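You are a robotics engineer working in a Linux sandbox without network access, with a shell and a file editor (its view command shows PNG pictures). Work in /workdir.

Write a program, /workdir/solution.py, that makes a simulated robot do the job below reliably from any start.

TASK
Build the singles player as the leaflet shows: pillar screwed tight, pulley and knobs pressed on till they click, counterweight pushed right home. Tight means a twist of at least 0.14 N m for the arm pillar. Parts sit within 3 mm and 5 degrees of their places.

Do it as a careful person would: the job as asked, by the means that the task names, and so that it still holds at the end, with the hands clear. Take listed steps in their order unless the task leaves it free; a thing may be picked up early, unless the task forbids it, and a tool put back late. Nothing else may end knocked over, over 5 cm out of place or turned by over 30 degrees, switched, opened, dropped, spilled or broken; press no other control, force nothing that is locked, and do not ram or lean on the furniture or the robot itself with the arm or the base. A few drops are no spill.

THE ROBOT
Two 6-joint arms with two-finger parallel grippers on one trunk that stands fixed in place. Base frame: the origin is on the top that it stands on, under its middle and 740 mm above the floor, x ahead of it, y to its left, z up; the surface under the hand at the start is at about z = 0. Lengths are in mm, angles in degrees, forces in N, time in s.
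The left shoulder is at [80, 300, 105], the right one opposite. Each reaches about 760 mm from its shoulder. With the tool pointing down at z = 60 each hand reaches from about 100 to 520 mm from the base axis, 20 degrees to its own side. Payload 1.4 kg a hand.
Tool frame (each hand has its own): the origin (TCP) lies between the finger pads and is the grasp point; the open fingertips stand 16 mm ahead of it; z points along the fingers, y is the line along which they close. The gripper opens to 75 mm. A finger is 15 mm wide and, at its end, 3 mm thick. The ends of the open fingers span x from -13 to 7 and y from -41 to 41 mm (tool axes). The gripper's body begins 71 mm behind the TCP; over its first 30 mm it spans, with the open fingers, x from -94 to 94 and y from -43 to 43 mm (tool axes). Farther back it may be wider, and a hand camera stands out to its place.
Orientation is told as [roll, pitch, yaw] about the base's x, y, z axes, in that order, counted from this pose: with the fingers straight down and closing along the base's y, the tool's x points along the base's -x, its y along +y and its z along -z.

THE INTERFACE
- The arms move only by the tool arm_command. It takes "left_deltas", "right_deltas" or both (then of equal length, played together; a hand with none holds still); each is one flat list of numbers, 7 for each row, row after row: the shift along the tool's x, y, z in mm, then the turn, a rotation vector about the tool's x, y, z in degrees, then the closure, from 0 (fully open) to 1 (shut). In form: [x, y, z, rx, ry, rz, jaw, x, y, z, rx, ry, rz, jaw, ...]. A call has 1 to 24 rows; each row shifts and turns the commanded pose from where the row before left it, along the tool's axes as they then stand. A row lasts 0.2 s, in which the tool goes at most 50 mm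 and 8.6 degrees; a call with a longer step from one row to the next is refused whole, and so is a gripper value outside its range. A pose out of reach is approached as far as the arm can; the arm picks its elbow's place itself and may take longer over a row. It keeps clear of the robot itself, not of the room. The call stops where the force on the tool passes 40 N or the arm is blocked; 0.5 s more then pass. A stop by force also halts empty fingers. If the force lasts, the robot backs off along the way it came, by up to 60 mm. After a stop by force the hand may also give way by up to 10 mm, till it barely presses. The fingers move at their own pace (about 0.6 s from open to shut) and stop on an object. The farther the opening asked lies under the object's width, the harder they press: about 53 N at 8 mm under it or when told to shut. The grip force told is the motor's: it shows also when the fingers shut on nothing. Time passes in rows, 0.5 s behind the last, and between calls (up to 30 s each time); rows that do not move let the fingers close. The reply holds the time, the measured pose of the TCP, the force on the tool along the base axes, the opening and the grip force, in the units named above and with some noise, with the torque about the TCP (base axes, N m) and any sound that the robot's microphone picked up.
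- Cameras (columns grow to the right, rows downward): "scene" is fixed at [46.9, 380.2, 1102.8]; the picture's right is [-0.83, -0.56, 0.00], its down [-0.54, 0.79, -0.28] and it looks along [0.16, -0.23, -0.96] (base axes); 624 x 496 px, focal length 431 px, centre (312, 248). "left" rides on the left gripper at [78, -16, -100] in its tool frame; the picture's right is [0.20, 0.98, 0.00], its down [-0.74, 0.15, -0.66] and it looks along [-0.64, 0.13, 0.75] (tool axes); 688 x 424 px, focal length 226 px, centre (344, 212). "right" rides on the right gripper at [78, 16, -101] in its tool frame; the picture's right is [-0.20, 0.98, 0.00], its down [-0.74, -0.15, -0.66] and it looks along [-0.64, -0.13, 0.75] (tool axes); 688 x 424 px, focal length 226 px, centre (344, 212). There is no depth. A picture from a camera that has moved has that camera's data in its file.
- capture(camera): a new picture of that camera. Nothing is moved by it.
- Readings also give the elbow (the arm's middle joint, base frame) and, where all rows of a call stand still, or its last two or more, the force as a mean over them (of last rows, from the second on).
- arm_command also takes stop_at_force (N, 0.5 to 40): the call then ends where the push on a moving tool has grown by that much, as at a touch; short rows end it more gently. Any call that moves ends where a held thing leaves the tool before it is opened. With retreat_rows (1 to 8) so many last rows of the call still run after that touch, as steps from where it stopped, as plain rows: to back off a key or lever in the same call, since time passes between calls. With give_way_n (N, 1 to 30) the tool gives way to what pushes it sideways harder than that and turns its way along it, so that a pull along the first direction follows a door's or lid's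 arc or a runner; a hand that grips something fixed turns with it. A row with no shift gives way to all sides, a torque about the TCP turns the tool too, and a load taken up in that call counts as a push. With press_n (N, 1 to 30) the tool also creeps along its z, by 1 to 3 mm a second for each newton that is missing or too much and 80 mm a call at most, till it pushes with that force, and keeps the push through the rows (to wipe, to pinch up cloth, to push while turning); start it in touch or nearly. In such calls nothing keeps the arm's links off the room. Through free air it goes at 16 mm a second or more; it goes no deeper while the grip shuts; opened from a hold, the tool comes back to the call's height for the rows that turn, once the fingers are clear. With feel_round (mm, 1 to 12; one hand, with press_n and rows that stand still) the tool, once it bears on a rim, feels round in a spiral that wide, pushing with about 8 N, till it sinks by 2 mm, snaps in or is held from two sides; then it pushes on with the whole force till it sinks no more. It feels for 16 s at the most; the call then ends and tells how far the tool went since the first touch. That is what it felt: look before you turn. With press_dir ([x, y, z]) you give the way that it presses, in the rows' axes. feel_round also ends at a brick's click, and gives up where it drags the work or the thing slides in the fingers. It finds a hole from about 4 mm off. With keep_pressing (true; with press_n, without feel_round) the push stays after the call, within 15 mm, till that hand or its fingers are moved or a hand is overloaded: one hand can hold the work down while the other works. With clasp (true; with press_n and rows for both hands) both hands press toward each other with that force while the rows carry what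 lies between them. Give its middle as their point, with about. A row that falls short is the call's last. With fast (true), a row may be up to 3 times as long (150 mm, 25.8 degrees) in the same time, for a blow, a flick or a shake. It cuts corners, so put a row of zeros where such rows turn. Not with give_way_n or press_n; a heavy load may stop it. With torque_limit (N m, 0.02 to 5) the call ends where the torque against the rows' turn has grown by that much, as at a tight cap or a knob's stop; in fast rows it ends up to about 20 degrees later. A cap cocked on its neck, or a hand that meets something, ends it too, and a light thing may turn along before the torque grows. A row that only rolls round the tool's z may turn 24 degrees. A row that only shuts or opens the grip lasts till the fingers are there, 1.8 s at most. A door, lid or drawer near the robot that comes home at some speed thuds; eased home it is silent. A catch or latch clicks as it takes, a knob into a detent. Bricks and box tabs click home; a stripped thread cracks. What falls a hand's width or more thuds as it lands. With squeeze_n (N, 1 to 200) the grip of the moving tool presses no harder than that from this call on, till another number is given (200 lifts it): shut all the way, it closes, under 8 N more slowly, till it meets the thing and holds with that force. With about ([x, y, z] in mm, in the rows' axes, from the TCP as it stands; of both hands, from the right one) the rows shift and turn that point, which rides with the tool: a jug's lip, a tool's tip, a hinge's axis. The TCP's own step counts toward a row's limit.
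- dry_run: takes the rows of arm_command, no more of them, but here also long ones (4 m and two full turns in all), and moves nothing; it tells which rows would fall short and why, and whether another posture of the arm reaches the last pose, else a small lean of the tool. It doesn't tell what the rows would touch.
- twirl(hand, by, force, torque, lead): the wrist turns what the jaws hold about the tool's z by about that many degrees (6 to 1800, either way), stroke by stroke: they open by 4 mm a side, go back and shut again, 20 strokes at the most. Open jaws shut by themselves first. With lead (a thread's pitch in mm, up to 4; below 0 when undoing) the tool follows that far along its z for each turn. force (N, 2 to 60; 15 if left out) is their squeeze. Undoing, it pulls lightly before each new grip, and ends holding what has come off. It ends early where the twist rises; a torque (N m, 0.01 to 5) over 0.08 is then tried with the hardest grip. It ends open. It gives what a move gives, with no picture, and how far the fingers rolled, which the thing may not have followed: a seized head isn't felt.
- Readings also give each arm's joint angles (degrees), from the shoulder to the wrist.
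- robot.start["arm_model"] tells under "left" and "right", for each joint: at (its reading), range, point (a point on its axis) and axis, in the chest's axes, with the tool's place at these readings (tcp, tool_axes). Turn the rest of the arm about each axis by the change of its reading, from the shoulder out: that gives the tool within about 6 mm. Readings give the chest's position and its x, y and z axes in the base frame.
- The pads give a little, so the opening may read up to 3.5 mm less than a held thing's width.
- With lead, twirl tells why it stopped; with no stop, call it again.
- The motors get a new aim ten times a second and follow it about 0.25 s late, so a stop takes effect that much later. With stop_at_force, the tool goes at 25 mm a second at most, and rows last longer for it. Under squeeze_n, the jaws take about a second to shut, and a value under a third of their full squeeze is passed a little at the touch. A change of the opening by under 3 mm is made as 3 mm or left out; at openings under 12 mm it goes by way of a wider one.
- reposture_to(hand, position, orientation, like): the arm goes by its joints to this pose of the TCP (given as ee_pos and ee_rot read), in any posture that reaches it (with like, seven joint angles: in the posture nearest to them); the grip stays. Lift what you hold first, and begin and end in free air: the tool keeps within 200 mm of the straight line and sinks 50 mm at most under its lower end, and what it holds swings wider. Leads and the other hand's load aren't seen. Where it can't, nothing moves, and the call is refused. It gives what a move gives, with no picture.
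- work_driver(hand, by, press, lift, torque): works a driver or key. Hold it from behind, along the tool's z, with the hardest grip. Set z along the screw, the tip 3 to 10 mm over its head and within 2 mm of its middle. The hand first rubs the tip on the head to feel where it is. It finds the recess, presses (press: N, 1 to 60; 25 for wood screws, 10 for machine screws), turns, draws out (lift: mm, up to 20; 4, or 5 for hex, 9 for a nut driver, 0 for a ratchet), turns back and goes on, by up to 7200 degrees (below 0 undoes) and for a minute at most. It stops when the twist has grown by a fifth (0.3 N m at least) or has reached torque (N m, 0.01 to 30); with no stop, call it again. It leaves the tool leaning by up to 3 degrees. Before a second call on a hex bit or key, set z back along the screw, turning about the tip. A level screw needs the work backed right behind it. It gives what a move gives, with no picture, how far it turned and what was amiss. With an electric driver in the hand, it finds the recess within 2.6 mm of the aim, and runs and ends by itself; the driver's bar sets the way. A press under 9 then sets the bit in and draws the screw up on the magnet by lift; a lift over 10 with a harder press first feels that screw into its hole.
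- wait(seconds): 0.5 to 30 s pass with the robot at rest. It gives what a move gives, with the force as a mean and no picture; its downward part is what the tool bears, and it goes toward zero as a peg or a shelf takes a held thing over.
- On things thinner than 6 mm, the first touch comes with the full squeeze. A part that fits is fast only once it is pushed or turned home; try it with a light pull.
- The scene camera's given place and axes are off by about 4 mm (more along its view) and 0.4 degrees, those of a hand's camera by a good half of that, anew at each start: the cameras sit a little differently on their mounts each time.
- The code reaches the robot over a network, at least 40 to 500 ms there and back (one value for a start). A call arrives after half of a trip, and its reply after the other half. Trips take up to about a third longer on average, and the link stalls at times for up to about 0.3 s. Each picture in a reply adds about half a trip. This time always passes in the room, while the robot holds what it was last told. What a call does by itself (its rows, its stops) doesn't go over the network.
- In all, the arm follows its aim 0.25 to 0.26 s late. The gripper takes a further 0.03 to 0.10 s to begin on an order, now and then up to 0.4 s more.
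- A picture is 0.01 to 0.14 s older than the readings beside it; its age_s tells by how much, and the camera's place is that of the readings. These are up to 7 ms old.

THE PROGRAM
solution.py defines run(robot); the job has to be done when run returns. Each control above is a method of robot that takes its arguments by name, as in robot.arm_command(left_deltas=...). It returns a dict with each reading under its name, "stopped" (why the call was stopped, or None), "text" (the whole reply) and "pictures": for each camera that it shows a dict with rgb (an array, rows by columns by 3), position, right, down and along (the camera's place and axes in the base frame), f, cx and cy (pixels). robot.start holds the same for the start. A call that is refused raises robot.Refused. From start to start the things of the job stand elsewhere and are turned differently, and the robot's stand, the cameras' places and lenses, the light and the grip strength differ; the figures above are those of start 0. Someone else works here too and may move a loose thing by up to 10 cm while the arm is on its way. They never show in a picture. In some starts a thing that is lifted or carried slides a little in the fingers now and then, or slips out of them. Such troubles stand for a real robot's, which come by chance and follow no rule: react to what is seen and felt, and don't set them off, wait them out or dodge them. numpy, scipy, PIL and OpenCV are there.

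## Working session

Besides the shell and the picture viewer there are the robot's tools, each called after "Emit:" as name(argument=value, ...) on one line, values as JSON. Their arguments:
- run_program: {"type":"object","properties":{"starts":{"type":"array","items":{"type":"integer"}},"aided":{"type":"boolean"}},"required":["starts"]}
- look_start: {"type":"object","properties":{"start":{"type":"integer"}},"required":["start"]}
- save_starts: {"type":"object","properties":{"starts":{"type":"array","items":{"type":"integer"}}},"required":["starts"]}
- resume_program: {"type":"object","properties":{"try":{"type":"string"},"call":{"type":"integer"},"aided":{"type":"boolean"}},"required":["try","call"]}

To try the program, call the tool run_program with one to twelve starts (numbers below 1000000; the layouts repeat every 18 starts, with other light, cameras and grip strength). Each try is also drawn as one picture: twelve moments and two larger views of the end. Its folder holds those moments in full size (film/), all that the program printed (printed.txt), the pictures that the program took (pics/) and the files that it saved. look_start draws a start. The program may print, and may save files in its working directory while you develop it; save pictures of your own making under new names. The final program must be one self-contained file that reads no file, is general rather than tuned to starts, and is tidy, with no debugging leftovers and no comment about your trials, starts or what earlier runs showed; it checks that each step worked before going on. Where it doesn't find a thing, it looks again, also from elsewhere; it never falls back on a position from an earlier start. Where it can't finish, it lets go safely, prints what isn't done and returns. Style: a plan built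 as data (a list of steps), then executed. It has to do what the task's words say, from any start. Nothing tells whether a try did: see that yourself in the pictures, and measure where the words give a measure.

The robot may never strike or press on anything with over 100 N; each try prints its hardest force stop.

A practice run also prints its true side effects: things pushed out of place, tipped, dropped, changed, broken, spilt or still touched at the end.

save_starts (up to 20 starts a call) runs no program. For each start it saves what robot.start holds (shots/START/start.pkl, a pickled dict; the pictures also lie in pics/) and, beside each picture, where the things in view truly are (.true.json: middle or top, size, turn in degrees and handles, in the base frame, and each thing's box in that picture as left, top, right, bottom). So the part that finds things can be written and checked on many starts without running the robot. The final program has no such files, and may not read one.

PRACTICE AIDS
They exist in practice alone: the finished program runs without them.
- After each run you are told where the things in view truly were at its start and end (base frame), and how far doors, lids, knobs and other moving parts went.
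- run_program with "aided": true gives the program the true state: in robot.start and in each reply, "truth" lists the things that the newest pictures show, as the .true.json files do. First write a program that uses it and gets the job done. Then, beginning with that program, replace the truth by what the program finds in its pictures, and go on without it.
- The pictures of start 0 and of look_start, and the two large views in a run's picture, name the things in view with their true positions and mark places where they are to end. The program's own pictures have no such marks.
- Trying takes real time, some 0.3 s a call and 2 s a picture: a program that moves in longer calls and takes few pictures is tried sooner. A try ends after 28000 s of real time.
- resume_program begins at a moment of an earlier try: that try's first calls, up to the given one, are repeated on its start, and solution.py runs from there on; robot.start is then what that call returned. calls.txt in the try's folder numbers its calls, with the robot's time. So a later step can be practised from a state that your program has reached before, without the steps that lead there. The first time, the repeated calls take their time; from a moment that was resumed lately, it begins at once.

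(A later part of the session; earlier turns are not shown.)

```bash
cd /workdir; cat src/e_cell.py src/f_find.py
```

```text
# ---------------------------------------------------------------- the work cell: what stands where, and ways through it

FLAT = (12, 12, .01, .01, .01, 3)       # the spread for a thing that lies level at a known height
GROUND = ('table', 'blue')
Sighting = namedtuple('Sighting', 'view name pose weight support')


def joint_path(arm, stations, step, swing):
    """Joint angles from station to station, slowing down at each."""
    path = []
    for a, b in zip(stations, stations[1:]):
        points = np.array([arm.frames(a + (b - a) * t)[-1][:3, 3] for t in np.linspace(0, 1, 4)])
        n = int(max(norm(np.diff(points, axis=0)).sum() / step, norm(b - a) / swing)) + 2
        t = np.arange(1, n + 1) / n
        path += list(a + (b - a) * (t - .12 * np.sin(2 * np.pi * t))[:, None])
    return path


def raised(arm, q, lift):
    """A posture like q with the hand higher; it draws in and tips outward as the joints demand."""
    foot, _, _, wrist, _ = arm.frames(q)
    out, _, up = unmove(foot, wrist[:3, 3]) + (-20, 0, lift)
    angles = arm.elbow(min(out, np.sqrt(max(500 ** 2 - up ** 2, 0))), up)
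    return np.clip(np.r_[q[0], angles, q[1:4].sum() - angles.sum(), q[4:]], LOW + 2, HIGH - 2)


class Cell:
    def __init__(self, robot):
        self.robot = robot
        self.arms = [Arm(robot, 'left'), Arm(robot, 'right')]
        self.mat = self.plinth = self.leaflet = None
        self.loose = {}         # where the parts lie that are not built in
        self.built = []         # the steps that are done
        self.views = []         # the pictures that serve the calibration
        self.random = np.random.default_rng(0)

    def other(self, arm):
        return self.arms[arm is self.arms[0]]

    def assembly(self):
        return [solid for step in self.built for solid in placed(step.part.solids, self.plinth @ step.seat)]

    def fixtures(self):
        return [*placed(PLINTH, self.plinth), *self.assembly(), *placed(CRADLE, self.mat),
                *placed(LEAFLET, self.leaflet), *STAND]

    def things(self, but=None):
        """The solids of all that stands on the mat and the table."""
        return self.fixtures() + [solid for part, X in self.loose.items() if part is not but
                                  for solid in placed(part.solids, X)]

    def on_mat(self, points):
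        """How far inside the mat's edge these points lie."""
        beyond = abs(unmove(self.mat, points)[..., :2]) - MAT[0].posts[0]
        return MAT[0].rounded - norm(np.maximum(beyond, 0)) - np.minimum(beyond.max(-1), 0)

    def ground(self, points):
        """The height of what a thing would rest on, at or under these points."""
        spots = np.asarray(points) * (1, 1, 0)
        return np.select([PLINTH[0].moved(self.plinth).gap(spots + 30 * UP) < 0,
                          CRADLE[0].moved(self.mat).gap(spots + 10 * UP) < 0, self.on_mat(spots) > 0],
                         [PLINTH_TOP, CRADLE_BED, MAT_TOP])

    def laid(self, part, attitude, spot):
        """The part's pose if it rests in that attitude with its middle over the spot."""
        X = shift(*spot[:2] - part.middle(attitude)[:2]) @ attitude
        return shift(z=float(self.ground(part.middle(X))) - part.lowest(X)) @ X

    def lies_flat(self, part, X, margin):
        """Whether the part keeps that far from the mat's edge."""
        inside = self.on_mat(dots_of(placed(part.solids, X)))
        return inside.min() > margin or inside.max() < -margin

    def obstacles(self, arm, but=None, parked=False):
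        hand, links = self.other(arm).body(PARKED if parked else None)
        return Obstacles([TABLE, *placed(MAT, self.mat), *self.things(but), *hand, *links])

    def room(self, arm, q, obstacles, enough, load=(), width=None):
        """The least gap between the arm, with what it holds, and all else."""
        hand, links = arm.body(q, width)
        movers = hand + placed(load, arm.tool(q))
        least = obstacles.room(movers + links[1:], enough)
        return least if least < 0 else Obstacles(links[:2]).room(movers, least)

    def route(self, arm, goal, load=(), margin=14.):
        """Stations in joint space that lead to the goal clear of everything."""
        obstacles, ends = self.obstacles(arm), (arm.q, goal)
        spots = [arm.tool(q)[:3, 3] for q in ends]
        snug = [self.room(arm, q, obstacles, margin, load) - 1.5 for q in ends]

        def free(stations, margin):
            path = joint_path(arm, stations, 9, 2.5)
            for i in np.argsort(np.arange(len(path)) % 5, kind='stable'):
                at = arm.tool(path[i])[:3, 3]
                need = min(margin, *(gap + max(0, norm(at - spot) - 35) / 4 for gap, spot in zip(snug, spots)))
                if self.room(arm, path[i], obstacles, need, load) < need:
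                    return False
            return not any(arm.cramped(q) for q in path[::3]) or arm.allows(path, len(path) - 2)

        def arches():
            for lift in (0, 20, 45, 80, 130, 190):
                top = max(spot[2] for spot in spots) + lift
                for lifts in ((lift, lift), [top - spot[2] for spot in spots]):
                    yield [arm.q, *(raised(arm, q, up) for q, up in zip(ends, lifts) if up > 1), goal]

        def detours():
            for _ in range(60):
                first, last = (raised(arm, q, self.random.uniform(20, 200)) for q in ends)
                between = self.random.normal(np.r_[(first[0] + last[0]) / 2, PARKED[1:]], (15, 15, 20, 15, 20, 50))
                yield [arm.q, first, np.clip(between, LOW + 3, HIGH - 3), last, goal]

        for ways, share in ((arches, 1), (arches, .6), (detours, .6), (arches, .3), (detours, .3)):
            for stations in ways():
                if free(stations, margin * share):
                    return stations
        raise Trouble(f'the {arm.name} arm finds no free way')

    def travel(self, arm, goal, load=(), margin=14.):
        if not arm.drive(joint_path(arm, self.route(arm, goal, load, margin), 36, 7)):
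            raise Trouble(f'the {arm.name} arm was stopped on its way')

    def park(self, arm):
        if abs(arm.q - PARKED).max() > 3:
            self.travel(arm, PARKED)

    def look(self, arm):
        return arm.look(sum(self.other(arm).body(), []))

    def overview(self):
        view = Camera(self.robot, 'scene').capture()
        view.screens = [solid for arm in self.arms for solid in sum(arm.body(), [])]
        return view

    # Finding the big things

    def find_flat(self, views, solids, against, z, spread, turns):
        """Where a big thing of one colour lies, from the patch of that colour."""
        proofs = [(view.eye, *view.evidence(solids[0].colour, against, 7)) for view in views]
        spots = np.vstack([eye + (far - eye)[votes > 0] * ((z - eye[2]) / (far[votes > 0, 2:] - eye[2]))
                           for eye, far, votes in proofs])
        if len(spots) < 20:
            raise Trouble(f'nothing {solids[0].colour} is in sight')

        def score(v):
            solid = solids[0].moved(shift(v[0], v[1], z) @ rz(v[2]))
            return sum(votes[solid.hides(eye, far)].sum() for eye, far, votes in proofs)

        x, y, yaw = max((best_of(score, (*np.median(spots, axis=0)[:2], yaw), spread) for yaw in turns), key=score)
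        return shift(x, y, z) @ rz(yaw)

    def find_leaflet(self, views):
        proofs = [(view.eye, *view.evidence('white', GROUND + ('black',), 9)) for view in views]

        def pose(v):
            return levelled(self.mat, 0) @ shift(183 + np.clip(v[0], -25, 25), v[1]) @ rz(np.clip(v[2], -5, 5))

        def score(v):
            solid = LEAFLET[0].moved(pose(v))
            return sum(votes[solid.hides(eye, far)].sum() for eye, far, votes in proofs)

        self.leaflet = pose(best_of(score, (0, 0, 0), (5, 70, 1))) @ shift(-6)     # rather too near than too far

    def get_bearings(self):
        """Lifts the arms, looks about, and finds the mat, the plinth and the leaflet roughly."""
        for arm in self.arms:
            arm.drive(joint_path(arm, [arm.q, raised(arm, arm.q, 90), np.r_[arm.q[0], PARKED[1:]]], 36, 7))
        for azimuth in (35, -5, PARKED[0]):
            for arm in self.arms:
                arm.drive(joint_path(arm, [arm.q, np.r_[azimuth, PARKED[1:]]], 36, 7))
                self.views.append(self.look(arm))
        views = [*self.views, self.overview()]
        self.mat = self.find_flat(views, MAT, ['table'], MAT_TOP, (25, 70, 4), (0,))
        self.plinth = self.find_flat(views, PLINTH, GROUND, PLINTH_TOP, (30, 30, 20), (0, 60, 120))
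        self.find_leaflet(views)

    # Calibration

    def lookouts(self, arm):
        """Many postures that keep the hand high, each with its camera's pose."""
        found = []
        for q in self.random.uniform((-110, -45, 50, 25, 50, -112), (110, 45, 130, 85, 130, 112), (9000, 6)):
            tool = arm.tool(q)
            camera = tool @ arm.mount
            if 140 < tool[2, 3] < 300 and tool[2, 2] < -.65 and camera[2, 2] < -.45 and camera[2, 3] > 200:
                found.append((q, camera))
        return found

    @staticmethod
    def in_frame(camera, points):
        """Which points a hand's camera at that pose has in its picture, past the gripper."""
        p = unmove(camera, points)
        across, down = abs(p[..., 0]) / np.maximum(p[..., 2], 1), p[..., 1] / np.maximum(p[..., 2], 1)
        return (across < 1.4) & (abs(down) < .86) & ((down < -.15) | (across > .9))

    def calibration_postures(self, arm, count):
        """Postures as unlike as can be that all show the plinth from nearby."""
        corners = move(self.plinth, [(x, y, 0) for x in (-125, 0, 125) for y in (-100, 0, 100)])
        rated = sorted(self.lookouts(arm), key=lambda pair: norm(pair[1][:3, 3] - self.plinth[:3, 3])
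                       - 45 * self.in_frame(pair[1], corners).sum())
        obstacles = self.obstacles(arm, parked=True)
        pool = np.array(list(itertools.islice(
            (q for q, _ in rated if self.room(arm, q, obstacles, 45) >= 45), 150)))
        chosen = [pool[0]]
        while len(chosen) < count:
            apart = [norm((pool - q) / (1.5, 1, 1, 1, 1, 3)) for q in chosen]
            chosen.append(pool[np.argmax(np.min(apart, axis=0))])
        return sorted(chosen, key=lambda q: q[5])

    def sighting(self, view, name, rough):
        """The plinth's or the mat's pose in a picture's own frame, with the weight that it deserves."""
        solids, X = {'plinth': (PLINTH, self.plinth), 'mat': (MAT, self.mat)}[name]
        screens = placed(PLINTH[:1] * (name == 'mat'), self.plinth) + placed(LEAFLET, self.leaflet) + STAND
        if rough:
            far, votes = view.evidence('brown', GROUND, 9)

            def tried(v, X=X):
                return view.T @ twist(np.r_[0, 0, 0, v[:3]]) @ inv(view.T) @ shift(*v[3:5]) @ X @ rz(v[5])

            usual = np.array([3, 3, 3, 12, 12, 4])
            X = tried(best_of(lambda v: votes[solids[0].moved(tried(v)).hides(view.eye, far)].sum()
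                              - np.square(v / usual).sum(), 0 * usual, usual))
        spread = (12, 12, 12, 2, 2, 2) if rough else (5, 5, 5, 1, 1, 1)
        seen = fit([view], solids, X, spread, view.T, screens=screens)
        scatter = np.linalg.inv(seen.info + 1e-5 * np.eye(6)) + np.diag(np.repeat((.5, .15), 3) ** 2)
        return Sighting(view, name, inv(view.T) @ seen.pose, np.linalg.cholesky(np.linalg.inv(scatter)).T,
                        seen.support * (seen.count > 60))

    def adjust(self, sightings):
        """Finds the arms' errors and the plinth's and mat's places that explain the sightings best."""
        sightings = [seen for seen in sightings if seen.support > .45]
        if len({seen.view.arm for seen in sightings}) < 2:
            raise Trouble('the plinth was not seen well enough')

        def unpack(x):
            return ({arm: x[14 * i:14 * i + 14] for i, arm in enumerate(self.arms)},
                    {'plinth': shift(*x[28:30], PLINTH_TOP) @ rz(x[30]), 'mat': shift(*x[31:33], MAT_TOP) @ rz(x[33])})

        def misses(x):
            errors, marks = unpack(x)
            out = [weight @ untwist(inv(view.arm.tool(view.q, errors[view.arm]) @ view.arm.mount)
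                                    @ marks[name] @ inv(pose)) for view, name, pose, weight, _ in sightings]
            out = [miss / np.sqrt(1 + norm(miss) / 6) for miss in out]
            for arm in self.arms:
                drift = arm.tool(arm.home, errors[arm]) - arm.frames(arm.home)[-1]
                out += [(errors[arm] - USUAL_ERRORS) / ERROR_SPREAD, drift[:3, 3] / 4]
            return np.concatenate(out)

        start = np.concatenate([*(arm.errors for arm in self.arms),
                                *((X[0, 3], X[1, 3], heading(X[:, 0])) for X in (self.plinth, self.mat))])
        errors, marks = unpack(least_squares(misses, start, x_scale='jac', ftol=1e-4).x)
        self.plinth, self.mat = marks['plinth'], marks['mat']
        for arm in self.arms:
            arm.errors = errors[arm]
        for view in self.views:
            view.arm.aim_view(view)

    def calibrate(self):
        for arm in self.arms:
            for q in self.calibration_postures(arm, 6):
                self.travel(arm, q, margin=40)
                self.views.append(self.look(arm))
            self.travel(arm, PARKED, margin=40)
        self.work_out_errors()

    def work_out_errors(self):
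        for arm in self.arms:
            arm.find_mount([view for view in self.views if view.arm is arm])
        for view in self.views:
            view.arm.aim_view(view)
        either_way = []
        for self.plinth in (self.plinth, self.plinth @ rz(180)):
            either_way.append((self.plinth, [self.sighting(view, 'plinth', True) for view in self.views]))
        self.plinth, sightings = max(either_way, key=lambda way: sum(seen.support for seen in way[1]))
        self.adjust(sightings)
        self.mat = self.find_flat(self.views[::2], MAT, ['table'], MAT_TOP, (25, 70, 4), (0,))
        self.mat = fit(self.views[::2], MAT, self.mat, FLAT, screens=self.things()).pose
        self.find_leaflet(self.views)
        for _ in range(2):
            self.adjust([self.sighting(view, name, False) for view in self.views for name in ('plinth', 'mat')])


# ---------------------------------------------------------------- finding the loose parts

SEARCH_ORDER = [PLATTER, TONE_ARM, HUB, ADAPTER, IDLER, BEARING, VOLUME_KNOB, SPEED_KNOB, PULLEY, REST, WEIGHT, PILLAR]
Pattern = namedtuple('Pattern', 'ways steps levels colours weights')
Find = namedtuple('Find', 'merit pose')
MERIT = attrgetter('merit')
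PLAUSIBLE, SURE = .56, .77      # merits of a find


class Chart:
    """The colours that the pictures agree on, on a grid at two heights over the ground."""
    PITCH, LEVELS = 2.5, (4., 12.)

    def __init__(self, cell, views, spots):
        self.corner = spots.min(0)[:2] - 110
        counts = ((np.ptp(spots, axis=0)[:2] + 220) / self.PITCH).astype(int)
        flat = self.corner + self.PITCH * np.moveaxis(np.indices(counts), 0, -1)
        floor = np.dstack([flat, cell.ground(np.dstack([flat, 0 * flat[..., 0]]))])
        self.points = np.array([floor + level * UP for level in self.LEVELS])
        points, screens = self.points.reshape(-1, 3), cell.fixtures()
        votes = np.zeros((len(points), len(NAMES)), np.float32)
        on_table = (abs(points[:, 1] - cell.mat[1, 3]) < TABLE_END) & (points[:, 0] > -55)
        for view in views:
            near = np.flatnonzero(on_table & (norm(points - view.eye) < 600))
            near = near[view.sees(points[near], screens)]
            u, v = view.pixels(points[near]).round().astype(int).T
            votes[near, view.names[v, u]] += np.square(300 / norm(points[near] - view.eye))
        self.shares = (votes @ LIKENESS / (votes.sum(1, keepdims=True) + .1)).reshape(*self.points.shape[:3], -1)

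    def blank(self, solids):
        """Wipes out what these solids account for."""
        for solid in solids:
            near = norm(self.points - solid.centre) < solid.radius + 4
            near[near] = solid.gap(self.points[near]) < 4
            self.shares[near] = 0

    def pattern(self, part, attitude):
        """Points in the part, which count for it, and points round it, which count against it."""
        solids = placed(part.solids, shift(*-part.middle(attitude)[:2], -part.lowest(attitude)) @ attitude)
        reach = norm(dots_of(solids)[:, :2]).max() + 8
        grid = np.array(list(itertools.product(*[np.arange(-reach, reach, 2.)] * 2, self.LEVELS)))
        gaps = np.array([solid.gap(grid) for solid in solids])
        colours = np.array([NAMES.index(solid.colour) for solid in solids])[gaps.argmin(0)]
        zones, present, rows = ((gaps.min(0) < -1, 1), (abs(gaps.min(0) - 5.5) < 2, -.7)), np.unique(colours), []
        for colour, (where, weight) in itertools.product(present, zones):
            points = np.random.default_rng(0).permutation(grid[where & (colours == colour)])[:80]
            rows += [(x, y, self.LEVELS.index(z), colour, weight / len(points) / len(present)) for x, y, z in points]
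        rows = np.array(rows)
        turns = [rz(yaw) for yaw in part.yaws(attitude, 5 if part.folds else 15)]
        steps = np.array([np.round(rows[:, :2] @ T[:2, :2].T / self.PITCH) for T in turns]).astype(int)
        return Pattern([T @ attitude for T in turns], steps, *rows[:, 2:4].T.astype(int), rows[:, 4])

    def rough_match(self, pattern):
        """How well the pattern matches at each cell, on average over its turns."""
        reach, match = abs(pattern.steps).max(), 0
        for level, colour in set(zip(pattern.levels, pattern.colours)):
            own = (pattern.levels == level) & (pattern.colours == colour)
            kernel = np.zeros((2 * reach + 1,) * 2, np.float32)
            np.add.at(kernel, tuple(np.moveaxis(pattern.steps[:, own] + reach, -1, 0)), pattern.weights[own])
            match += cv2.filter2D(self.shares[level, ..., colour], -1, kernel, borderType=cv2.BORDER_CONSTANT)
        return match / len(pattern.ways)

    def best_turns(self, pattern, cells):
        """The turns of the pattern that match best at any of these cells, as (score, attitude, spot)."""
        at = np.clip(cells[:, None] + pattern.steps[:, None], 0, np.array(self.shares.shape[1:3]) - 1)
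        scores = self.shares[pattern.levels, at[..., 0], at[..., 1], pattern.colours] @ pattern.weights
        best = scores.max(1)
        tops = [k for k in np.argsort(-best) if best[k] >= max(best[k - 1], best[(k + 1) % len(best)])][:3]
        return [(best[k], pattern.ways[k], self.corner + self.PITCH * cells[scores[k].argmax()]) for k in tops]

    def guesses(self, part):
        """The likeliest places of the part, each as a list of the attitudes and spots to try there."""
        patterns = [self.pattern(part, attitude) for attitude in part.attitudes()]
        match = np.max([self.rough_match(pattern) for pattern in patterns], axis=0)
        peaks = np.argwhere((match == cv2.dilate(match, np.ones((11, 11)))) & (match > max(.02, .3 * match.max())))
        around, places = np.array(list(itertools.product(range(-3, 4), repeat=2))), []
        for peak in sorted(peaks, key=lambda peak: -match[tuple(peak)])[:30]:
            options = [option for pattern in patterns for option in self.best_turns(pattern, peak + around)]
            top = max(score for score, _, _ in options)
            places.append((top, [(way, spot) for score, way, spot in options if score > .7 * top]))
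        return [options for top, options in sorted(places, key=lambda place: -place[0]) if top > .1]


class Finder(Cell):
    def open_spots(self):
        """A grid over the table, where a part might lie."""
        spots = np.array(list(itertools.product(range(-50, 560, 30), range(-570, 571, 30), [0.])))
        spots += np.c_[0 * spots[:, 0], self.mat[1, 3] + 0 * spots[:, 0], 0 * spots[:, 0]]
        spots[:, 2] = self.ground(spots) + 10
        return spots[np.min([solid.gap(spots) for solid in self.fixtures()], axis=0) > 6]

    def clearness(self, arm, q, spots):
        """How well the arm's camera shows each spot from that posture, from 0 to 1."""
        camera = arm.tool(q) @ arm.mount
        rays = unmove(camera, spots)
        steep = (camera[2, 3] - spots[:, 2]) / norm(rays)
        worth = self.in_frame(camera, spots) * np.minimum(330 / norm(rays) * np.minimum(steep + .3, 1), 1) ** 3
        seen = np.flatnonzero(worth > .1)
        for solid in [*placed(PLINTH[:1], self.plinth), *STAND[:3], *arm.body(q)[1][:2], self.other(arm).body(PARKED)[1][0]]:
            worth[seen] *= ~solid.hides(camera[:3, 3], spots[seen], 8)
        return worth

    def survey(self, spots, known=()):
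        """Takes pictures till each spot has been seen well from two places, counting the known ones."""
        lack = 1.3 - sum(self.clearness(view.arm, view.q, spots) for view in known) * np.ones(len(spots))
        offers = [(arm, q, self.clearness(arm, q, spots)) for arm in self.arms for q, _ in self.lookouts(arm)]
        obstacles, chosen = {arm: self.obstacles(arm, parked=True) for arm in self.arms}, []
        while len(chosen) < 14:
            gains = [np.minimum(worth, np.maximum(lack, 0)) @ np.maximum(lack, 0) for _, _, worth in offers]
            if max(gains) < min(1.5, len(spots) / 20):
                break
            arm, q, worth = offers.pop(np.argmax(gains))
            if self.room(arm, q, obstacles[arm], 45) >= 45 and not arm.cramped(q):
                chosen.append((arm, q))
                lack -= worth
        views = []
        for arm in self.arms:
            for q in sorted((q for own, q in chosen if own is arm), key=lambda q: q[0]):
                self.park(self.other(arm))
                self.travel(arm, q, margin=40)
                views.append(self.look(arm))
        return views

    def refind_plinth(self):
        """Finds the plinth after it has been moved."""
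        was = self.plinth
        views = self.survey(move(was, [(x, y, 12) for x in range(-210, 211, 60) for y in range(-180, 181, 60)]))
        rough = self.find_flat(views, PLINTH, GROUND, PLINTH_TOP, (30, 30, 20), heading(was[:, 0]) + np.r_[-60, 0, 60])
        model = PLINTH + placed(self.assembly(), inv(was))
        self.plinth = max((fit(views, model, rough @ rz(yaw), FLAT) for yaw in (0, 180)), key=SUPPORT).pose

    def rated(self, views, part, seen, screens):
        """A fit's merit, by the part's edges and by its colours."""
        contrasts = [view.contrast(placed(part.solids, seen.pose), screens) for view in views]
        contrasts = [value for value in contrasts if value is not None]
        return .65 * seen.support + .35 * np.mean(contrasts) if contrasts and seen.count >= 40 else 0.

    def settled(self, views, part, attitude, spot, rounds):
        """The part's best fit near the spot, lying flat or leaning off the mat's edge."""
        X, screens = self.laid(part, attitude, spot), self.things(part)
        middle, starts = part.middle(X), [(X, (6, 6, .5, .05, .05, 10))]
        over, radius = -self.on_mat(middle), part.width(0) / 2
        if part.folds and not self.lies_flat(part, X, 0):
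            starts.append((X, (6, 6, 4, 3, 3, 10)))
        elif -5 < over < radius + 3:
            inward = heading([self.on_mat(middle + way) - self.on_mat(middle - way) for way in np.eye(3)[:2]])
            tip = rz(inward) @ ry(-np.degrees(np.arctan2(MAT_TOP, radius + max(over, 0)))) @ rz(-inward)
            Y = shift(*middle) @ tip @ shift(*-middle) @ X
            starts.append((shift(z=-part.lowest(Y)) @ Y, (6, 6, 2, 6, 6, 6)))
        fits = [fit(views, part.solids, Y, spread, rounds=rounds, screens=screens, swell=.02) for Y, spread in starts]
        seen = fits[np.argmax([f.support - .04 * leans for leans, f in enumerate(fits)])]
        sink = min(part.lowest(seen.pose) - np.array([0, part.lowest(X)]), key=abs)
        return Find(self.rated(views, part, seen, screens) - .03 * (X[2, 2] < .5), shift(z=-sink) @ seen.pose)

    def find(self, part, views, chart):
        """The best of the fits at the places that the chart suggests; the weight is first looked for in its cradle."""
        best = Find(0., None)
        cradle = [(levelled(self.mat, 0) @ ry(90), move(self.mat, CRADLE[0].centre))]
        for place in [cradle] * (part is WEIGHT) + chart.guesses(part):
            middle = part.middle(self.laid(part, *place[0]))
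            showing = [view for view in views if view.sees(middle[None], self.things())[0]]
            nearest = sorted(showing, key=lambda view: norm(view.eye - middle))[:4]
            best = max(best, *(self.settled(nearest, part, *guess, COARSE[2:6]) for guess in place), key=MERIT)
            if best.merit > (PLAUSIBLE if place is cradle else SURE):
                break
        return best

    def seek(self, parts, around=None, known=()):
        """Looks for these parts, the large ones first: round the given point, and then all over the table."""
        for reach in [160] * (around is not None) + [None] * 2:
            spots = self.open_spots()
            spots = spots[norm(spots - around * (1, 1, 0)) < reach] if reach else spots
            views, known = [*known, *self.survey(spots, known)], ()
            chart = Chart(self, views, spots)
            chart.blank([solid for part, X in self.loose.items() for solid in placed(part.solids, X)])
            for part in sorted(parts, key=SEARCH_ORDER.index):
                merit, X = self.find(part, views, chart)
                if merit > PLAUSIBLE:
                    self.loose[part] = X
                    chart.blank(placed(part.solids, X))
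            parts = [part for part in parts if part not in self.loose]
            if not parts:
                break

    def study(self, view, part):
        """Corrects a loose part's pose by a close picture."""
        X = self.loose[part]
        attitude, spot = untilted(X), part.middle(X)
        best = self.settled([view], part, attitude, spot, COARSE)
        for ways, wanted in (([attitude], 1 if part is REST else SURE), (part.attitudes(), SURE - .08)):
            if best.merit < wanted:
                best = max(best, *(self.settled([view], part, rz(yaw) @ way, spot, COARSE)
                                   for way in ways for yaw in part.yaws(way, 30)), key=MERIT)
        if best.merit < PLAUSIBLE:
            raise Astray(f'the {part.name} is not where it was')
        self.loose[part] = best.pose
```

```bash
cd /workdir; cat src/g_plan.py
```

```text
# ---------------------------------------------------------------- planning grips and the way of a part to its seat

SLACK = 11.         # how much wider than a part the fingers stand as they come and go
SNUG = .55          # the share of that, and of the other clearances, that has to do in a tight spot
HOVER = 42.         # how far above its grip the hand stops to look at a part
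STANDOFF = 11.5     # how far short of the first touch it stops to look at a seat
AFAR = (0, 90, 75, 90, 0)       # a posture, but for its azimuth, with the hand well away from the robot
STEEPEST = np.cos(np.radians(54))
COST = attrgetter('cost')


def bite(part, lean):
    """The tool's pose on a part, leaning so from its axis: as deep as what lies under the part allows."""
    low, high = part.band
    for height, depth in itertools.product((.5, .6, .7, .8), np.arange(5, 14.1, .5)):
        G = shift(z=low + (high - low) * (height if abs(lean) < 90 else 1 - height)) @ ry(lean + 180) @ shift(z=-depth)
        tips = move(G, FINGER)
        if ((abs(lean) > 60 or tips[:, 2].min() > low + 1.7) and (abs(lean) < 120 or tips[:, 2].max() < high - 1.7)
                and (not 35 < abs(lean) < 145 or (-np.sign(lean) * tips[:, 0]).max() < part.width(0) / 2 - part.spare)):
            return G
    return None


def squared(part, X):
    """The pose of a round part, turned about its axis so that its y is level."""
    return X if part.folds or abs(X[2, 2]) > .9999 else X @ rz(heading(X[2, :2]))


@dataclass
class Hold:
    """One way for an arm to have a part at some pose."""
    arm: Arm
    pose: np.ndarray    # the part's
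    grip: np.ndarray    # the tool's, in the part's frame
    width: float
    cost: float
    ease: float = 1.    # the share of the usual clearances that it has

    @property
    def tool(self):
        return self.pose @ self.grip

    @property
    def opening(self):
        return min(OPEN, self.width + SLACK * self.ease)


class Planner:
    """Finds the next carry for a step: to the seat if that can be done, else to where the part can be taken anew."""

    def __init__(self, cell, step, shunned=()):
        self.cell, self.step, self.part, self.shunned = cell, step, step.part, shunned
        self.obstacles = {arm: cell.obstacles(arm, self.part, parked=True) for arm in cell.arms}
        bites = ((lean, bite(self.part, lean)) for lean in np.arange(-172.5, 180.1, 7.5))
        self.bites = {lean: G for lean, G in bites if G is not None}
        self.known = {}

    def fits(self, hold, way, reach):
        """Whether the hand is clear there, and can come along `way` from as far as `reach`."""
        arm, own, others = hold.arm, Obstacles(placed(self.part.solids, hold.pose)), self.obstacles[hold.arm]
        postures = []
        for back in (0, reach, reach / 2):
            q = arm.solve(shift(*way * back) @ hold.tool, 2.5 if back == 0 else 1.5)
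            if q is None:
                return False
            hand, links = arm.body(q, hold.opening)
            for obstacles, movers, gap in ((others, hand[:2], 1), (own, hand, 2), (others, hand[2:], 5),
                                           (others, links[1:], 8), (Obstacles(links[:2]), hand, 3)):
                if obstacles.room(movers, gap * hold.ease, gap * hold.ease) < gap * hold.ease:
                    return False
            postures.append(q)
        there, above, between = postures
        stations = [arm.q, np.r_[arm.q[0], AFAR], np.r_[above[0], AFAR], raised(arm, above, 60)]
        return not any(arm.cramped(q) for q in postures) or arm.allows(
            [*(q for a, b in zip(stations, stations[1:]) for q in np.linspace(a, b, 5)[1:]), above, between, there], 3)

    def awkwardness(self, arm, T):
        """What speaks against that pose of the tool: joints near their limits, a lean, an earlier failure there."""
        q = arm.solve(T, 2.5) if norm(T[:2, 3] - (60, 300 * arm.side)) < 680 else None
        if q is None:
            return np.inf
        return ((1, 1, 3, 1, 1, 1) @ np.exp(-np.minimum(q - LOW, HIGH - q) / 7) + 2 * abs(T[2, 1]) + 2 * (T[2, 0] + .15) ** 2
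                + sum(3 for bad in self.shunned if norm(untwist(inv(bad) @ T)) < 25))

    def holds(self, poses, way=UP, reach=HOVER, leans=None, ease=1.):
        """The best hold of each kind on the part, for any of the poses (each comes with a cost)."""
        part, kinds = self.part, {}
        for (X, extra), side in itertools.product(poses, part.sides or np.arange(0, 360, 15)):
            for lean in leans or self.bites:
                grip = rz(side) @ self.bites[lean] @ shift(z=4 * (ease - 1))
                T = X @ grip
                if T[2, 2] > -STEEPEST or abs(T[2, 1]) > .6:
                    continue
                for arm in self.cell.arms:
                    cost = extra + self.awkwardness(arm, T)
                    if np.isfinite(cost):
                        kind = arm.name, lean, side if part.folds else None
                        kinds.setdefault(kind, []).append(Hold(arm, X, grip, part.width(side), cost, ease))
        best = {kind: next((hold for hold in sorted(holds, key=COST) if self.fits(hold, way, reach)), None)
                for kind, holds in kinds.items()}
        return {kind: hold for kind, hold in best.items() if hold}

    def seatings(self):
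        step, seat = self.step, self.cell.plinth @ self.step.seat
        poses = [(seat @ rz(360 * k / self.part.folds), 0) for k in range(self.part.folds)] or [(seat, 0)]
        for ease in (1, SNUG):
            holds = self.holds(poses, seat[:3, 2], step.travel + STANDOFF, ease=ease)
            if holds:
                return holds
        raise Trouble(f'no hand can get at the seat of the {self.part.name}')

    def strokes(self):
        """The holds, 10 degrees apart, of the longest clockwise stroke round the part in its seat."""
        seat, width, best = self.cell.plinth @ self.step.seat, self.part.width(0), (-1e9, [])
        for arm, lean in itertools.product(self.cell.arms, np.arange(-45, 46, 7.5)):
            holds = [Hold(arm, seat, rz(-side) @ self.bites[lean], width, 0) for side in range(0, 360, 10)]
            fitting = [arm.solve(hold.tool, 5) is not None and self.fits(hold, UP, 24) for hold in holds]
            for first in np.flatnonzero(fitting):
                n = next(n for n in range(12) if n == 11 or not fitting[(first + n) % 36])
                stroke = (holds * 2)[first:first + n]
                swing = abs(np.diff([arm.solve(hold.tool) for hold in stroke], axis=0)).sum(0)
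                best = max(best, (n - abs(lean) / 10 - swing[:5].sum() / 100, stroke), key=lambda pair: pair[0])
        if len(best[1]) < 3:
            raise Trouble(f'no hand has room to turn the {self.part.name}')
        return best[1]

    def pinch(self, X):
        """A hold over the tube with one finger behind the weight at X and one before the tone arm's pivot."""
        seat = self.cell.plinth @ self.step.seat
        front, back = -PIVOT_TO_WEIGHT - unmove(seat, X[:3, 3])[2], WEIGHT_LENGTH
        holds = []
        for arm, side, flip in itertools.product(self.cell.arms, range(0, 360, 10), (90, -90)):
            grip = rz(side) @ shift(21, 0, (front + back) / 2) @ ry(-90) @ rz(flip) @ shift(-1.7)
            hold = Hold(arm, X, grip, OPEN - SLACK, 0)
            if hold.tool[2, 2] < -.78:
                hold.cost = self.awkwardness(arm, hold.tool) + 8 * (1 + hold.tool[2, 2])
                holds += [hold] * bool(np.isfinite(hold.cost))
        for hold in sorted(holds, key=COST):
            if self.fits(hold, UP, 30):
                return hold
        raise Trouble(f'no hand has room to push the {self.part.name} home')

    def takings(self, X):
        key = X.tobytes()
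            self.known[key] = self.holds([(squared(self.part, X), 0)])

    def puttings(self, X):
        """Like takings; a round part may also be let go a little short of upright."""
        holds = dict(self.takings(X))
        if X[2, 2] > .99 and not self.part.folds:
            leans = [lean for lean in self.bites if 40 < abs(lean) < 70]
            poses = [(X @ rz(yaw) @ ry(tilt), 1 + tilt / 8) for yaw in range(0, 360, 45) for tilt in (8, 16)]
            poses = [(shift(z=self.part.lowest(X) - self.part.lowest(Y)) @ Y, cost) for Y, cost in poses]
            holds = {**self.holds(poses, leans=leans), **holds}
        return holds

    def rests(self, start, lying):
        """Free places to put the part down, the handiest first."""
        cell, part = self.cell, self.part
        feet = np.array([(60, 300), (60, -300)])
        near = [feet[np.argmin(norm(feet - X[:2, 3]))] for X in (start, cell.plinth @ self.step.seat)]
        spots = np.array(list(itertools.product(range(100, 460, 30), range(-600, 601, 30))), float)
        spots = spots[abs(spots[:, 1] - cell.mat[1, 3]) < TABLE_END - 60]
        awkward = sum(np.square((norm(spots - foot) - 320) / 60) for foot in near) + norm(spots - start[:2, 3]) / 200
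        things, used = Obstacles(cell.things(part)), []
        yaws = range(0, 360, 45) if lying or part.folds else (0,)
        for spot in spots[np.argsort(awkward)]:
            if len(used) < 10 and all(norm(spot - other) > 50 for other in used):
                poses = [cell.laid(part, rz(yaw) @ ry(90 * lying), spot) for yaw in yaws]
                poses = [X for X in poses if cell.lies_flat(part, X, 10) and things.room(placed(part.solids, X), 28) >= 28]
                used += [spot] * bool(poses)
                yield from poses

    @staticmethod
    def match(takings, puttings):
        kinds = [kind for kind in takings if kind in puttings]
        return min(((takings[k], puttings[k]) for k in kinds), key=lambda p: p[0].cost + p[1].cost, default=None)

    def next_carry(self, X):
        """The holds at which to take the part and to let it go, and whether that is in its seat."""
        seatings, takings = self.seatings(), self.takings(X) or self.holds([(squared(self.part, X), 0)], ease=SNUG)
        if not takings:
            raise Astray(f'no hand can get at the {self.part.name}')
        direct = self.match(takings, seatings)
        if direct:
            return *direct, True
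        sideways, good = self.step.how == 'squeeze', []
        for Y in self.rests(X, sideways):
            if self.match(self.takings(Y), seatings):
                good.append(self.puttings(Y) if X[2, 2] < .5 else self.takings(Y))
                carry = self.match(takings, good[-1])
                if carry:
                    return *carry, False
        fallback = None
        for Y in self.rests(X, X[2, 2] < .5):
            carry = self.match(takings, self.takings(Y))
            fallback = fallback or carry
            if carry and any(self.match(self.takings(Y), onward) for onward in good):
                return *carry, False
        if not fallback:
            raise Astray(f'there is no way to bring the {self.part.name} to its seat')
        return *fallback, False
```

```bash
cd /workdir; cat src/h_job.py
```

```text
# ---------------------------------------------------------------- taking parts and fitting them

THREAD = 1080.      # how far the pillar turns till it is down


def lined_up(part, X, goal):
    """Of all the poses in which the part would look as at `goal`, the one nearest to X."""
    if part.two_faced and X[:3, 2] @ goal[:3, 2] < 0:
        goal = goal @ shift(z=2 * part.solids[0].middle[2]) @ rx(180)
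    M = inv(goal) @ X
    yaw = heading((M[0, 0] + M[1, 1], M[1, 0] - M[0, 1]))
    return goal @ rz(np.round(yaw * part.folds / 360) * 360 / part.folds if part.folds else yaw)


def offset(part, X, goal):
    """How the part at X is shifted and turned from the goal, along the goal's axes."""
    return untwist(inv(goal) @ lined_up(part, goal, X))


class Builder(Finder):
    def __init__(self, robot):
        super().__init__(robot)
        self.taken = None       # the hold on the part in hand, as it was when the fingers shut
        self.held = None        # that hold as last seen
        self.fast = False       # whether the present step's part has clicked, is tight or is squeezed home
        self.last_at = None     # where that part was last
        self.shunned = []       # poses of the tool at which something went wrong

    # Looking closely

    def inspect(self, view, part, screens=()):
        """Measures how the part sits in the fingers."""
        T, grip = self.held.arm.tool(view.q), self.taken.grip
        seen = fit([view], part.solids, T @ inv(grip), (2.5, 1, 2.5, .1, .1, .1), T, screens=screens, swell=.012)
        slid = fit([view], part.solids, seen.pose, (8, 1.5, 8, .1, .1, .1), T, screens=screens)
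        if norm((slid.pose - seen.pose)[:3, 3]) > 2 and slid.support > seen.support - .03:
            seen = slid
        starts = [seen.pose, T @ inv(self.held.grip)]
        if seen.support < .6:
            starts += [T @ shift(z=slide) @ ry(swing) @ inv(grip) for slide in (0, 7) for swing in (-20, 0, 20)]
        for X in starts:
            swung = fit([view], part.solids, X, (6, 1.5, 6, 2, 8, 2), T, screens=screens, swell=.005)
            seen = swung if swung.support > seen.support + .05 else seen
        self.held = replace(self.held, grip=inv(seen.pose) @ T)
        return seen

    def sight_seat(self, view, step, screens):
        """The step's seat as this picture tells it."""
        model = PLINTH + placed(self.assembly(), inv(self.plinth))
        about = self.plinth @ shift(*step.seat[:3, 3])
        seen = fit([view], model, self.plinth, (5, 5, 4, 1, 1, 1.5), about, screens=screens)
        if seen.support < .52:
            seen = max(seen, *(fit([view], model, shift(*way * 9) @ self.plinth, (6, 6, 4, 1, 1, 4), about, screens=screens)
                               for way in circle(1, 0, 6)), key=SUPPORT)
        if seen.support < .42:
            raise Adrift('the plinth is not where it was')
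        if norm(move(seen.pose @ inv(self.plinth), about[:3, 3])[:2] - about[:2, 3]) > 3.5:
            self.plinth = levelled(seen.pose, PLINTH_TOP)
        return seen.pose @ step.seat

    def sight_both(self, step):
        """Sees the part in hand and its seat in one picture. Gives the tool's pose that would seat it, and the seat."""
        arm, part = self.held.arm, step.part
        view = self.look(arm)
        self.inspect(view, part, placed(PLINTH, self.plinth) + self.assembly())
        seat = self.sight_seat(view, step, placed(self.load(part), arm.tool()))
        return self.aim_for(part, seat), seat

    def check(self, step, arm):
        """Looks at the part on its post or in its socket. Gives its pose and its seat's."""
        part, view = step.part, self.look(arm)
        seat = self.sight_seat(view, step, placed(part.solids, self.loose[part]))
        screens = placed(PLINTH[:1] + placed(self.assembly(), inv(self.plinth)), seat @ inv(step.seat))
        finds = []
        for short in np.arange(0, step.travel, 4):
            seen = fit([view], part.solids, seat @ shift(z=short), (.8, .8, 4, 1, 1, 3), seat @ shift(z=short),
                       screens=screens, swell=.01)
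            finds.append(Find(self.rated([view], part, seen, screens), seen.pose))
        merit, X = max(finds, key=MERIT)
        if merit < .42:
            raise Astray(f'the {part.name} is not in its place')
        self.loose[part] = self.plinth @ step.seat @ inv(seat) @ X
        return X, seat

    # Taking and putting

    def load(self, part):
        return placed(part.solids, inv(self.held.grip))

    def aim_for(self, part, X):
        """The tool's pose that brings the held part to X, or to a pose as good."""
        arm, grip = self.held.arm, self.held.grip
        return lined_up(part, arm.tool() @ inv(grip), X) @ grip

    def reach(self, arm, T, load=()):
        q = arm.solve(T, .5)
        if q is None:
            raise Trouble(f'the {arm.name} arm cannot reach there')
        self.park(self.other(arm))
        self.travel(arm, q, load)

    def hover(self, hold, height=HOVER):
        """Brings the open hand over a hold."""
        hold.arm.jaw = hold.opening
        self.reach(hold.arm, shift(z=height) @ hold.tool)

    def descend(self, arm, goal):
        """Lowers the open fingers round a part."""
        arm.glide(shift(z=12) @ goal, 12)
        arm.glide(goal, 5)
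        if arm.tool()[2, 3] - goal[2, 3] > 4:
            raise Trouble('the fingers have come down on something')
        arm.settle(goal, 1.3)

    def withdraw(self, arm, height=HOVER):
        """Lifts the hand straight up, as far as it can."""
        for share in (1, .7, .4):
            path = arm.straight(shift(z=height * share) @ arm.tool(), step=12)
            if path:
                return arm.drive(path)

    def grasp(self, part, hold):
        arm = hold.arm
        self.descend(arm, hold.tool)
        miss = untwist(inv(hold.tool) @ arm.tool())
        arm.grip(0, squeeze_n=200)
        if not -5 < arm.width - hold.width < 2.5:
            raise Trouble(f'the {part.name} is not rightly between the fingers')
        self.taken = self.held = replace(hold, grip=hold.grip @ shift(miss[0], 0, miss[2]))
        del self.loose[part]

    def pick(self, part, hold):
        """Takes the part up, unless a close look shows that it lies otherwise than was planned for."""
        arm = hold.arm
        self.hover(hold)
        self.study(self.look(arm), part)
        change = offset(part, self.loose[part], hold.pose)
        if norm(change[:3]) > 9 or norm(change[3:]) > 11:
            return False
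        self.grasp(part, replace(hold, pose=hold.pose @ twist(change)))
        if not self.withdraw(arm):
            raise Trouble(f'the {part.name} did not come up')
        self.inspect(self.look(arm), part)
        return True

    def let_go(self, part, X):
        """Opens the fingers and draws the hand back, leaving the part at X."""
        arm, width = self.held.arm, self.held.width
        self.loose[part], self.taken, self.held = X, None, None
        arm.grip(width + SLACK)
        self.withdraw(arm)

    def put_down(self, part, hold):
        arm = hold.arm
        self.reach(arm, shift(z=HOVER) @ hold.tool, self.load(part))
        self.inspect(self.look(arm), part)
        goal = self.aim_for(part, hold.pose)
        arm.glide(shift(z=6) @ goal, 12)
        arm.settle(shift(z=6) @ goal, 1.5)
        arm.push(goal, -UP, 3, 3)
        arm.ease()
        X = arm.tool() @ inv(self.held.grip)
        self.let_go(part, self.laid(part, untilted(squared(part, X) if X[2, 2] < .7 else X), part.middle(X)))
        self.study(self.look(arm), part)

    # Fitting

    def offer(self, step, aside):
        """Brings the part to just short of where it first touches. Gives the tool's goal and the way to it."""
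        arm = self.held.arm
        goal, seat = self.sight_both(step)
        way, aside = -seat[:3, 2], shift(*seat[:3, :2] @ aside)
        arm.glide(shift(*-way * (step.travel + 8.5)) @ aside @ goal, 6)
        arm.creep(aside @ goal, way, step.travel + 4.5)
        return aside @ self.sight_both(step)[0], way

    def enter(self, step, goal, way):
        """Lets the part find its post or socket under a light push. Gives how far it stays short of its seat."""
        arm = self.held.arm
        free = arm.creep(goal, way, step.travel - 2.5)
        if step.how == 'squeeze':
            arm.push(shift(*-way * (step.stiff - 3)) @ goal, way, 3.5)
            arm.ease()
            return (self.sight_both(step)[0] - arm.tool())[:3, 3] @ way
        short = arm.push(goal, way, 4) if free else step.travel
        if short > (step.travel + step.stiff) / 2:
            arm.ease()
            arm.send([arm.aim] * 3, press_n=8, press_dir=(way @ arm.tool()[:3, :3]).tolist(), feel_round=9)
            arm.recentre()
            short = arm.push(goal, way, 4)
        return short

    def press(self, step, goal, way):
        """Pushes the part home. Gives how far it stays short."""
        arm = self.held.arm
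        short = arm.push(goal, way, 12 if step.how == 'slip' else 30, 9 if step.how == 'click' else 2)
        self.fast = arm.snapped
        return short

    def insert(self, step):
        """Sets the part in hand, which is near its seat, on its post or into its socket and lets it go."""
        arm, part = self.held.arm, step.part
        for aside in ((0, 0), (0, 0), (0, 1.5), (0, -1.5), (1.5, 0), (-1.5, 0)):
            goal, way = self.offer(step, aside)
            short = self.enter(step, goal, way)
            entered = short < (step.travel + step.stiff) / 2
            if entered and (step.how in ('press', 'click') or step.how == 'slip' and short > 1.5):
                short = self.press(step, goal, way)
                entered = short < (4 if step.how == 'slip' else step.travel - 4)
            arm.ease()
            if entered:
                return self.let_go(part, self.plinth @ step.seat @ shift(z=max(short, 0)))
            arm.glide(shift(*-way * (step.travel + 8 - short)) @ arm.tool(), 4, 0 * way)
        raise Trouble(f'the {part.name} does not go on')

    def reseat(self, step):
        """Takes hold of a part that is not quite in its seat, and pushes it home or sets it on anew."""
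        part, hold = step.part, self.seating(step)
        self.hover(hold, step.travel + STANDOFF)
        X, seat = self.check(step, hold.arm)
        self.grasp(part, replace(hold, pose=lined_up(part, hold.pose, X)))
        hold.arm.heard = ''
        short = self.press(step, self.aim_for(part, seat), -seat[:3, 2])
        self.fast = self.fast or short < 1      # a part that is down and yields no more has clicked before
        hold.arm.ease()
        if step.how == 'slip' and short > 2:
            self.withdraw(hold.arm, step.travel + 8 - short)
            return self.insert(step)
        self.let_go(part, self.plinth @ step.seat @ shift(z=max(short, 0)))

    def stroke(self, hold, seat, span, squeeze, torque, pace):
        """Grips the pillar and turns it by the span, or till the twist rises by that torque. Gives how far it got."""
        arm = hold.arm
        arc = [arm.solve(seat @ rz(-angle) @ hold.grip, .3) for angle in np.linspace(0, span, int(span / pace) + 1)]
        if any(q is None for q in arc):
            raise Trouble(f'the {arm.name} arm cannot turn there')
        arm.settle(seat @ hold.grip, 1.5)
        arm.grip(0, squeeze_n=squeeze)
        if abs(arm.width - hold.width + 1) > 4:
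            raise Trouble('the pillar is not between the fingers')
        stopped = not arm.drive(arc[1:], arm.strain_for(-3 * UP), torque_limit=torque)
        back = np.argmin(norm(np.array(arc) - arm.q))
        arm.ease()
        arm.grip(hold.width + 8, squeeze_n=200)
        arm.drive(arc[back::-1][::int(8 / pace)] + arc[:1])
        return back * span / (len(arc) - 1), stopped

    def screw(self, step):
        """Runs the pillar down with a light grip, tightens it with a firm one, and tries whether it is tight."""
        stroke = Planner(self, step).strokes()
        hold, span, turned, self.fast = stroke[0], 10 * (len(stroke) - 1), 0, False
        self.hover(hold, 24)
        seat = shift(z=3) @ self.check(step, hold.arm)[1]
        self.descend(hold.arm, seat @ hold.grip)
        while not self.fast and turned < 2 * THREAD:
            angle, stopped = self.stroke(hold, seat, span, 15, .1, 8)
            turned += max(angle, 30)
            if stopped or turned > THREAD + 60:
                turned += self.stroke(hold, seat, min(span, 45), 200, .3, 2.5)[0]
                angle, stopped = self.stroke(hold, seat, min(span, 25), 200, .17, 2.5)
                self.fast = stopped and angle < 15
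        hold.arm.grip(hold.width + SLACK)
        self.withdraw(hold.arm)

    def squeeze(self, step):
        """Pushes the weight home between the fingers, the other one bearing on the tone arm's pivot."""
        part = step.part
        hold = Planner(self, step, self.shunned).pinch(self.loose[part])
        arm, planned = hold.arm, offset(part, hold.pose, self.plinth @ step.seat)[2]
        self.hover(hold, 30)
        X, seat = self.check(step, arm)
        short, home = offset(part, X, seat)[2], PIVOT_TO_WEIGHT + WEIGHT_LENGTH

        def astride(gap):
            return seat @ shift(z=(gap + planned) / 2) @ hold.grip

        self.descend(arm, astride(short))
        for gap in np.linspace(short, 0, 5)[1:]:
            arm.jaw = home + gap - 2
            arm.glide(astride(gap), 3, np.zeros(3))
        arm.grip(0, squeeze_n=45)
        self.fast = abs(arm.width - home + 1.5) < 2.5
        arm.grip(home + SLACK, squeeze_n=200)
        self.withdraw(arm)

    # The course of a step

    def seating(self, step):
        return min(Planner(self, step, self.shunned).seatings().values(), key=COST)

    def on_post(self, step, X):
        miss = offset(step.part, X, self.plinth @ step.seat)
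        return norm(miss[:2]) < 5 and -4 < miss[2] < step.travel + 1

    def bring(self, step):
        """Carries the part to its seat, or to where it can be taken in a way that suits the seat."""
        part = step.part
        take, put, final = Planner(self, step, self.shunned).next_carry(self.loose[part])
        if not self.pick(part, take):
            return
        self.fast, take.arm.heard = False, ''
        if final:
            self.reach(put.arm, put.pose @ shift(z=step.travel + STANDOFF) @ put.grip, self.load(part))
            self.insert(step)
        else:
            self.put_down(part, put)

    def finish(self, step):
        """Checks the part in its seat and does what it still needs. Tells whether it needed nothing."""
        part, place = step.part, step.part.middle(self.plinth @ step.seat)
        arm = min(self.arms, key=lambda arm: norm(arm.tool()[:3, 3] - place))
        if norm(arm.tool()[:3, 3] - place) > 110:
            hold = self.seating(step)
            arm = hold.arm
            self.hover(hold, max(HOVER, step.travel + STANDOFF))
        miss = offset(part, *self.check(step, arm))
        if abs(miss[5]) < 3.5 and (miss[2] < 3 if self.fast else miss[2] < 2 and step.how in ('slip', 'press')):
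            return True
        {'screw': self.screw, 'squeeze': self.squeeze}.get(step.how, self.reseat)(step)
        return False

    def recover(self, step, trouble):
        """Gets the hands free again after trouble; a part that is still held goes back to where it was."""
        part = step.part
        arm = max(self.arms, key=lambda arm: abs(arm.q - PARKED).max())
        if isinstance(trouble, Astray):
            self.loose.pop(part, None)
        else:
            self.shunned.append(arm.tool())
        if self.held and abs(arm.width - self.held.width) > 7:
            self.last_at, self.taken, self.held = arm.tool()[:3, 3], None, None
            if norm(self.last_at - (self.plinth @ step.seat)[:3, 3]) < 70:
                self.loose[part] = self.plinth @ step.seat
        if not self.held:
            arm.grip(max(arm.width + SLACK * SNUG, arm.jaw), squeeze_n=200)
        if arm.tool()[2, 3] < 140:
            self.withdraw(arm)
        if isinstance(trouble, Adrift):
            self.refind_plinth()
        if self.held:
            self.put_down(part, self.taken)

    def advance(self, step):
        """Does the next thing that the step needs. Tells whether the step is done."""
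        part = step.part
        if part not in self.loose:
            self.seek([part], self.last_at)
        if part not in self.loose:
            unbuilt, self.loose = PARTS[len(self.built):], {}
            self.seek(unbuilt)
        if part not in self.loose:
            raise Astray(f'the {part.name} is nowhere to be seen')
        self.last_at = part.middle(self.loose[part])
        if self.on_post(step, self.loose[part]):
            return self.finish(step)
        self.bring(step)
        return False

    def carry_out(self, step):
        """Works at a step till it is done; it gives up after too much trouble, or the same trouble too often."""
        troubles, pending, self.fast, self.shunned, self.last_at = [], None, False, [], None
        for _ in range(24):
            try:
                if pending:
                    self.recover(step, pending)
                    if troubles.count(str(pending)) > 3:
                        break
                pending = None
                if self.advance(step):
                    del self.loose[step.part]
                    self.built.append(step)
                    return
            except Trouble as trouble:
                troubles, pending = [*troubles, str(trouble)], trouble
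        raise Trouble(troubles[-1] if troubles else f'the {step.part.name} does not seat')

    def prepare(self):
        self.get_bearings()
        self.calibrate()
        self.seek(PARTS, known=self.views)

    def clear_hands(self):
        """Sets down what may still be held, and draws both arms back."""
        if self.held:
            arm = self.held.arm
            with suppress(Trouble):
                arm.push(shift(z=-arm.tool()[2, 3]) @ arm.tool(), -UP, 3)
            arm.grip(self.held.opening)
            self.withdraw(arm)
        for arm in self.arms:
            with suppress(Trouble):
                self.park(arm)


def run(robot):
    builder = Builder(robot)
    try:
        builder.prepare()
        for step in PLAN:
            builder.carry_out(step)
    except (Trouble, robot.Refused) as trouble:
        left = ', '.join(step.part.name for step in PLAN if step not in builder.built)
        print(f'Stopped, as {trouble}. Not fitted: {left}.')
    if builder.leaflet is not None:
        builder.clear_hands()
```

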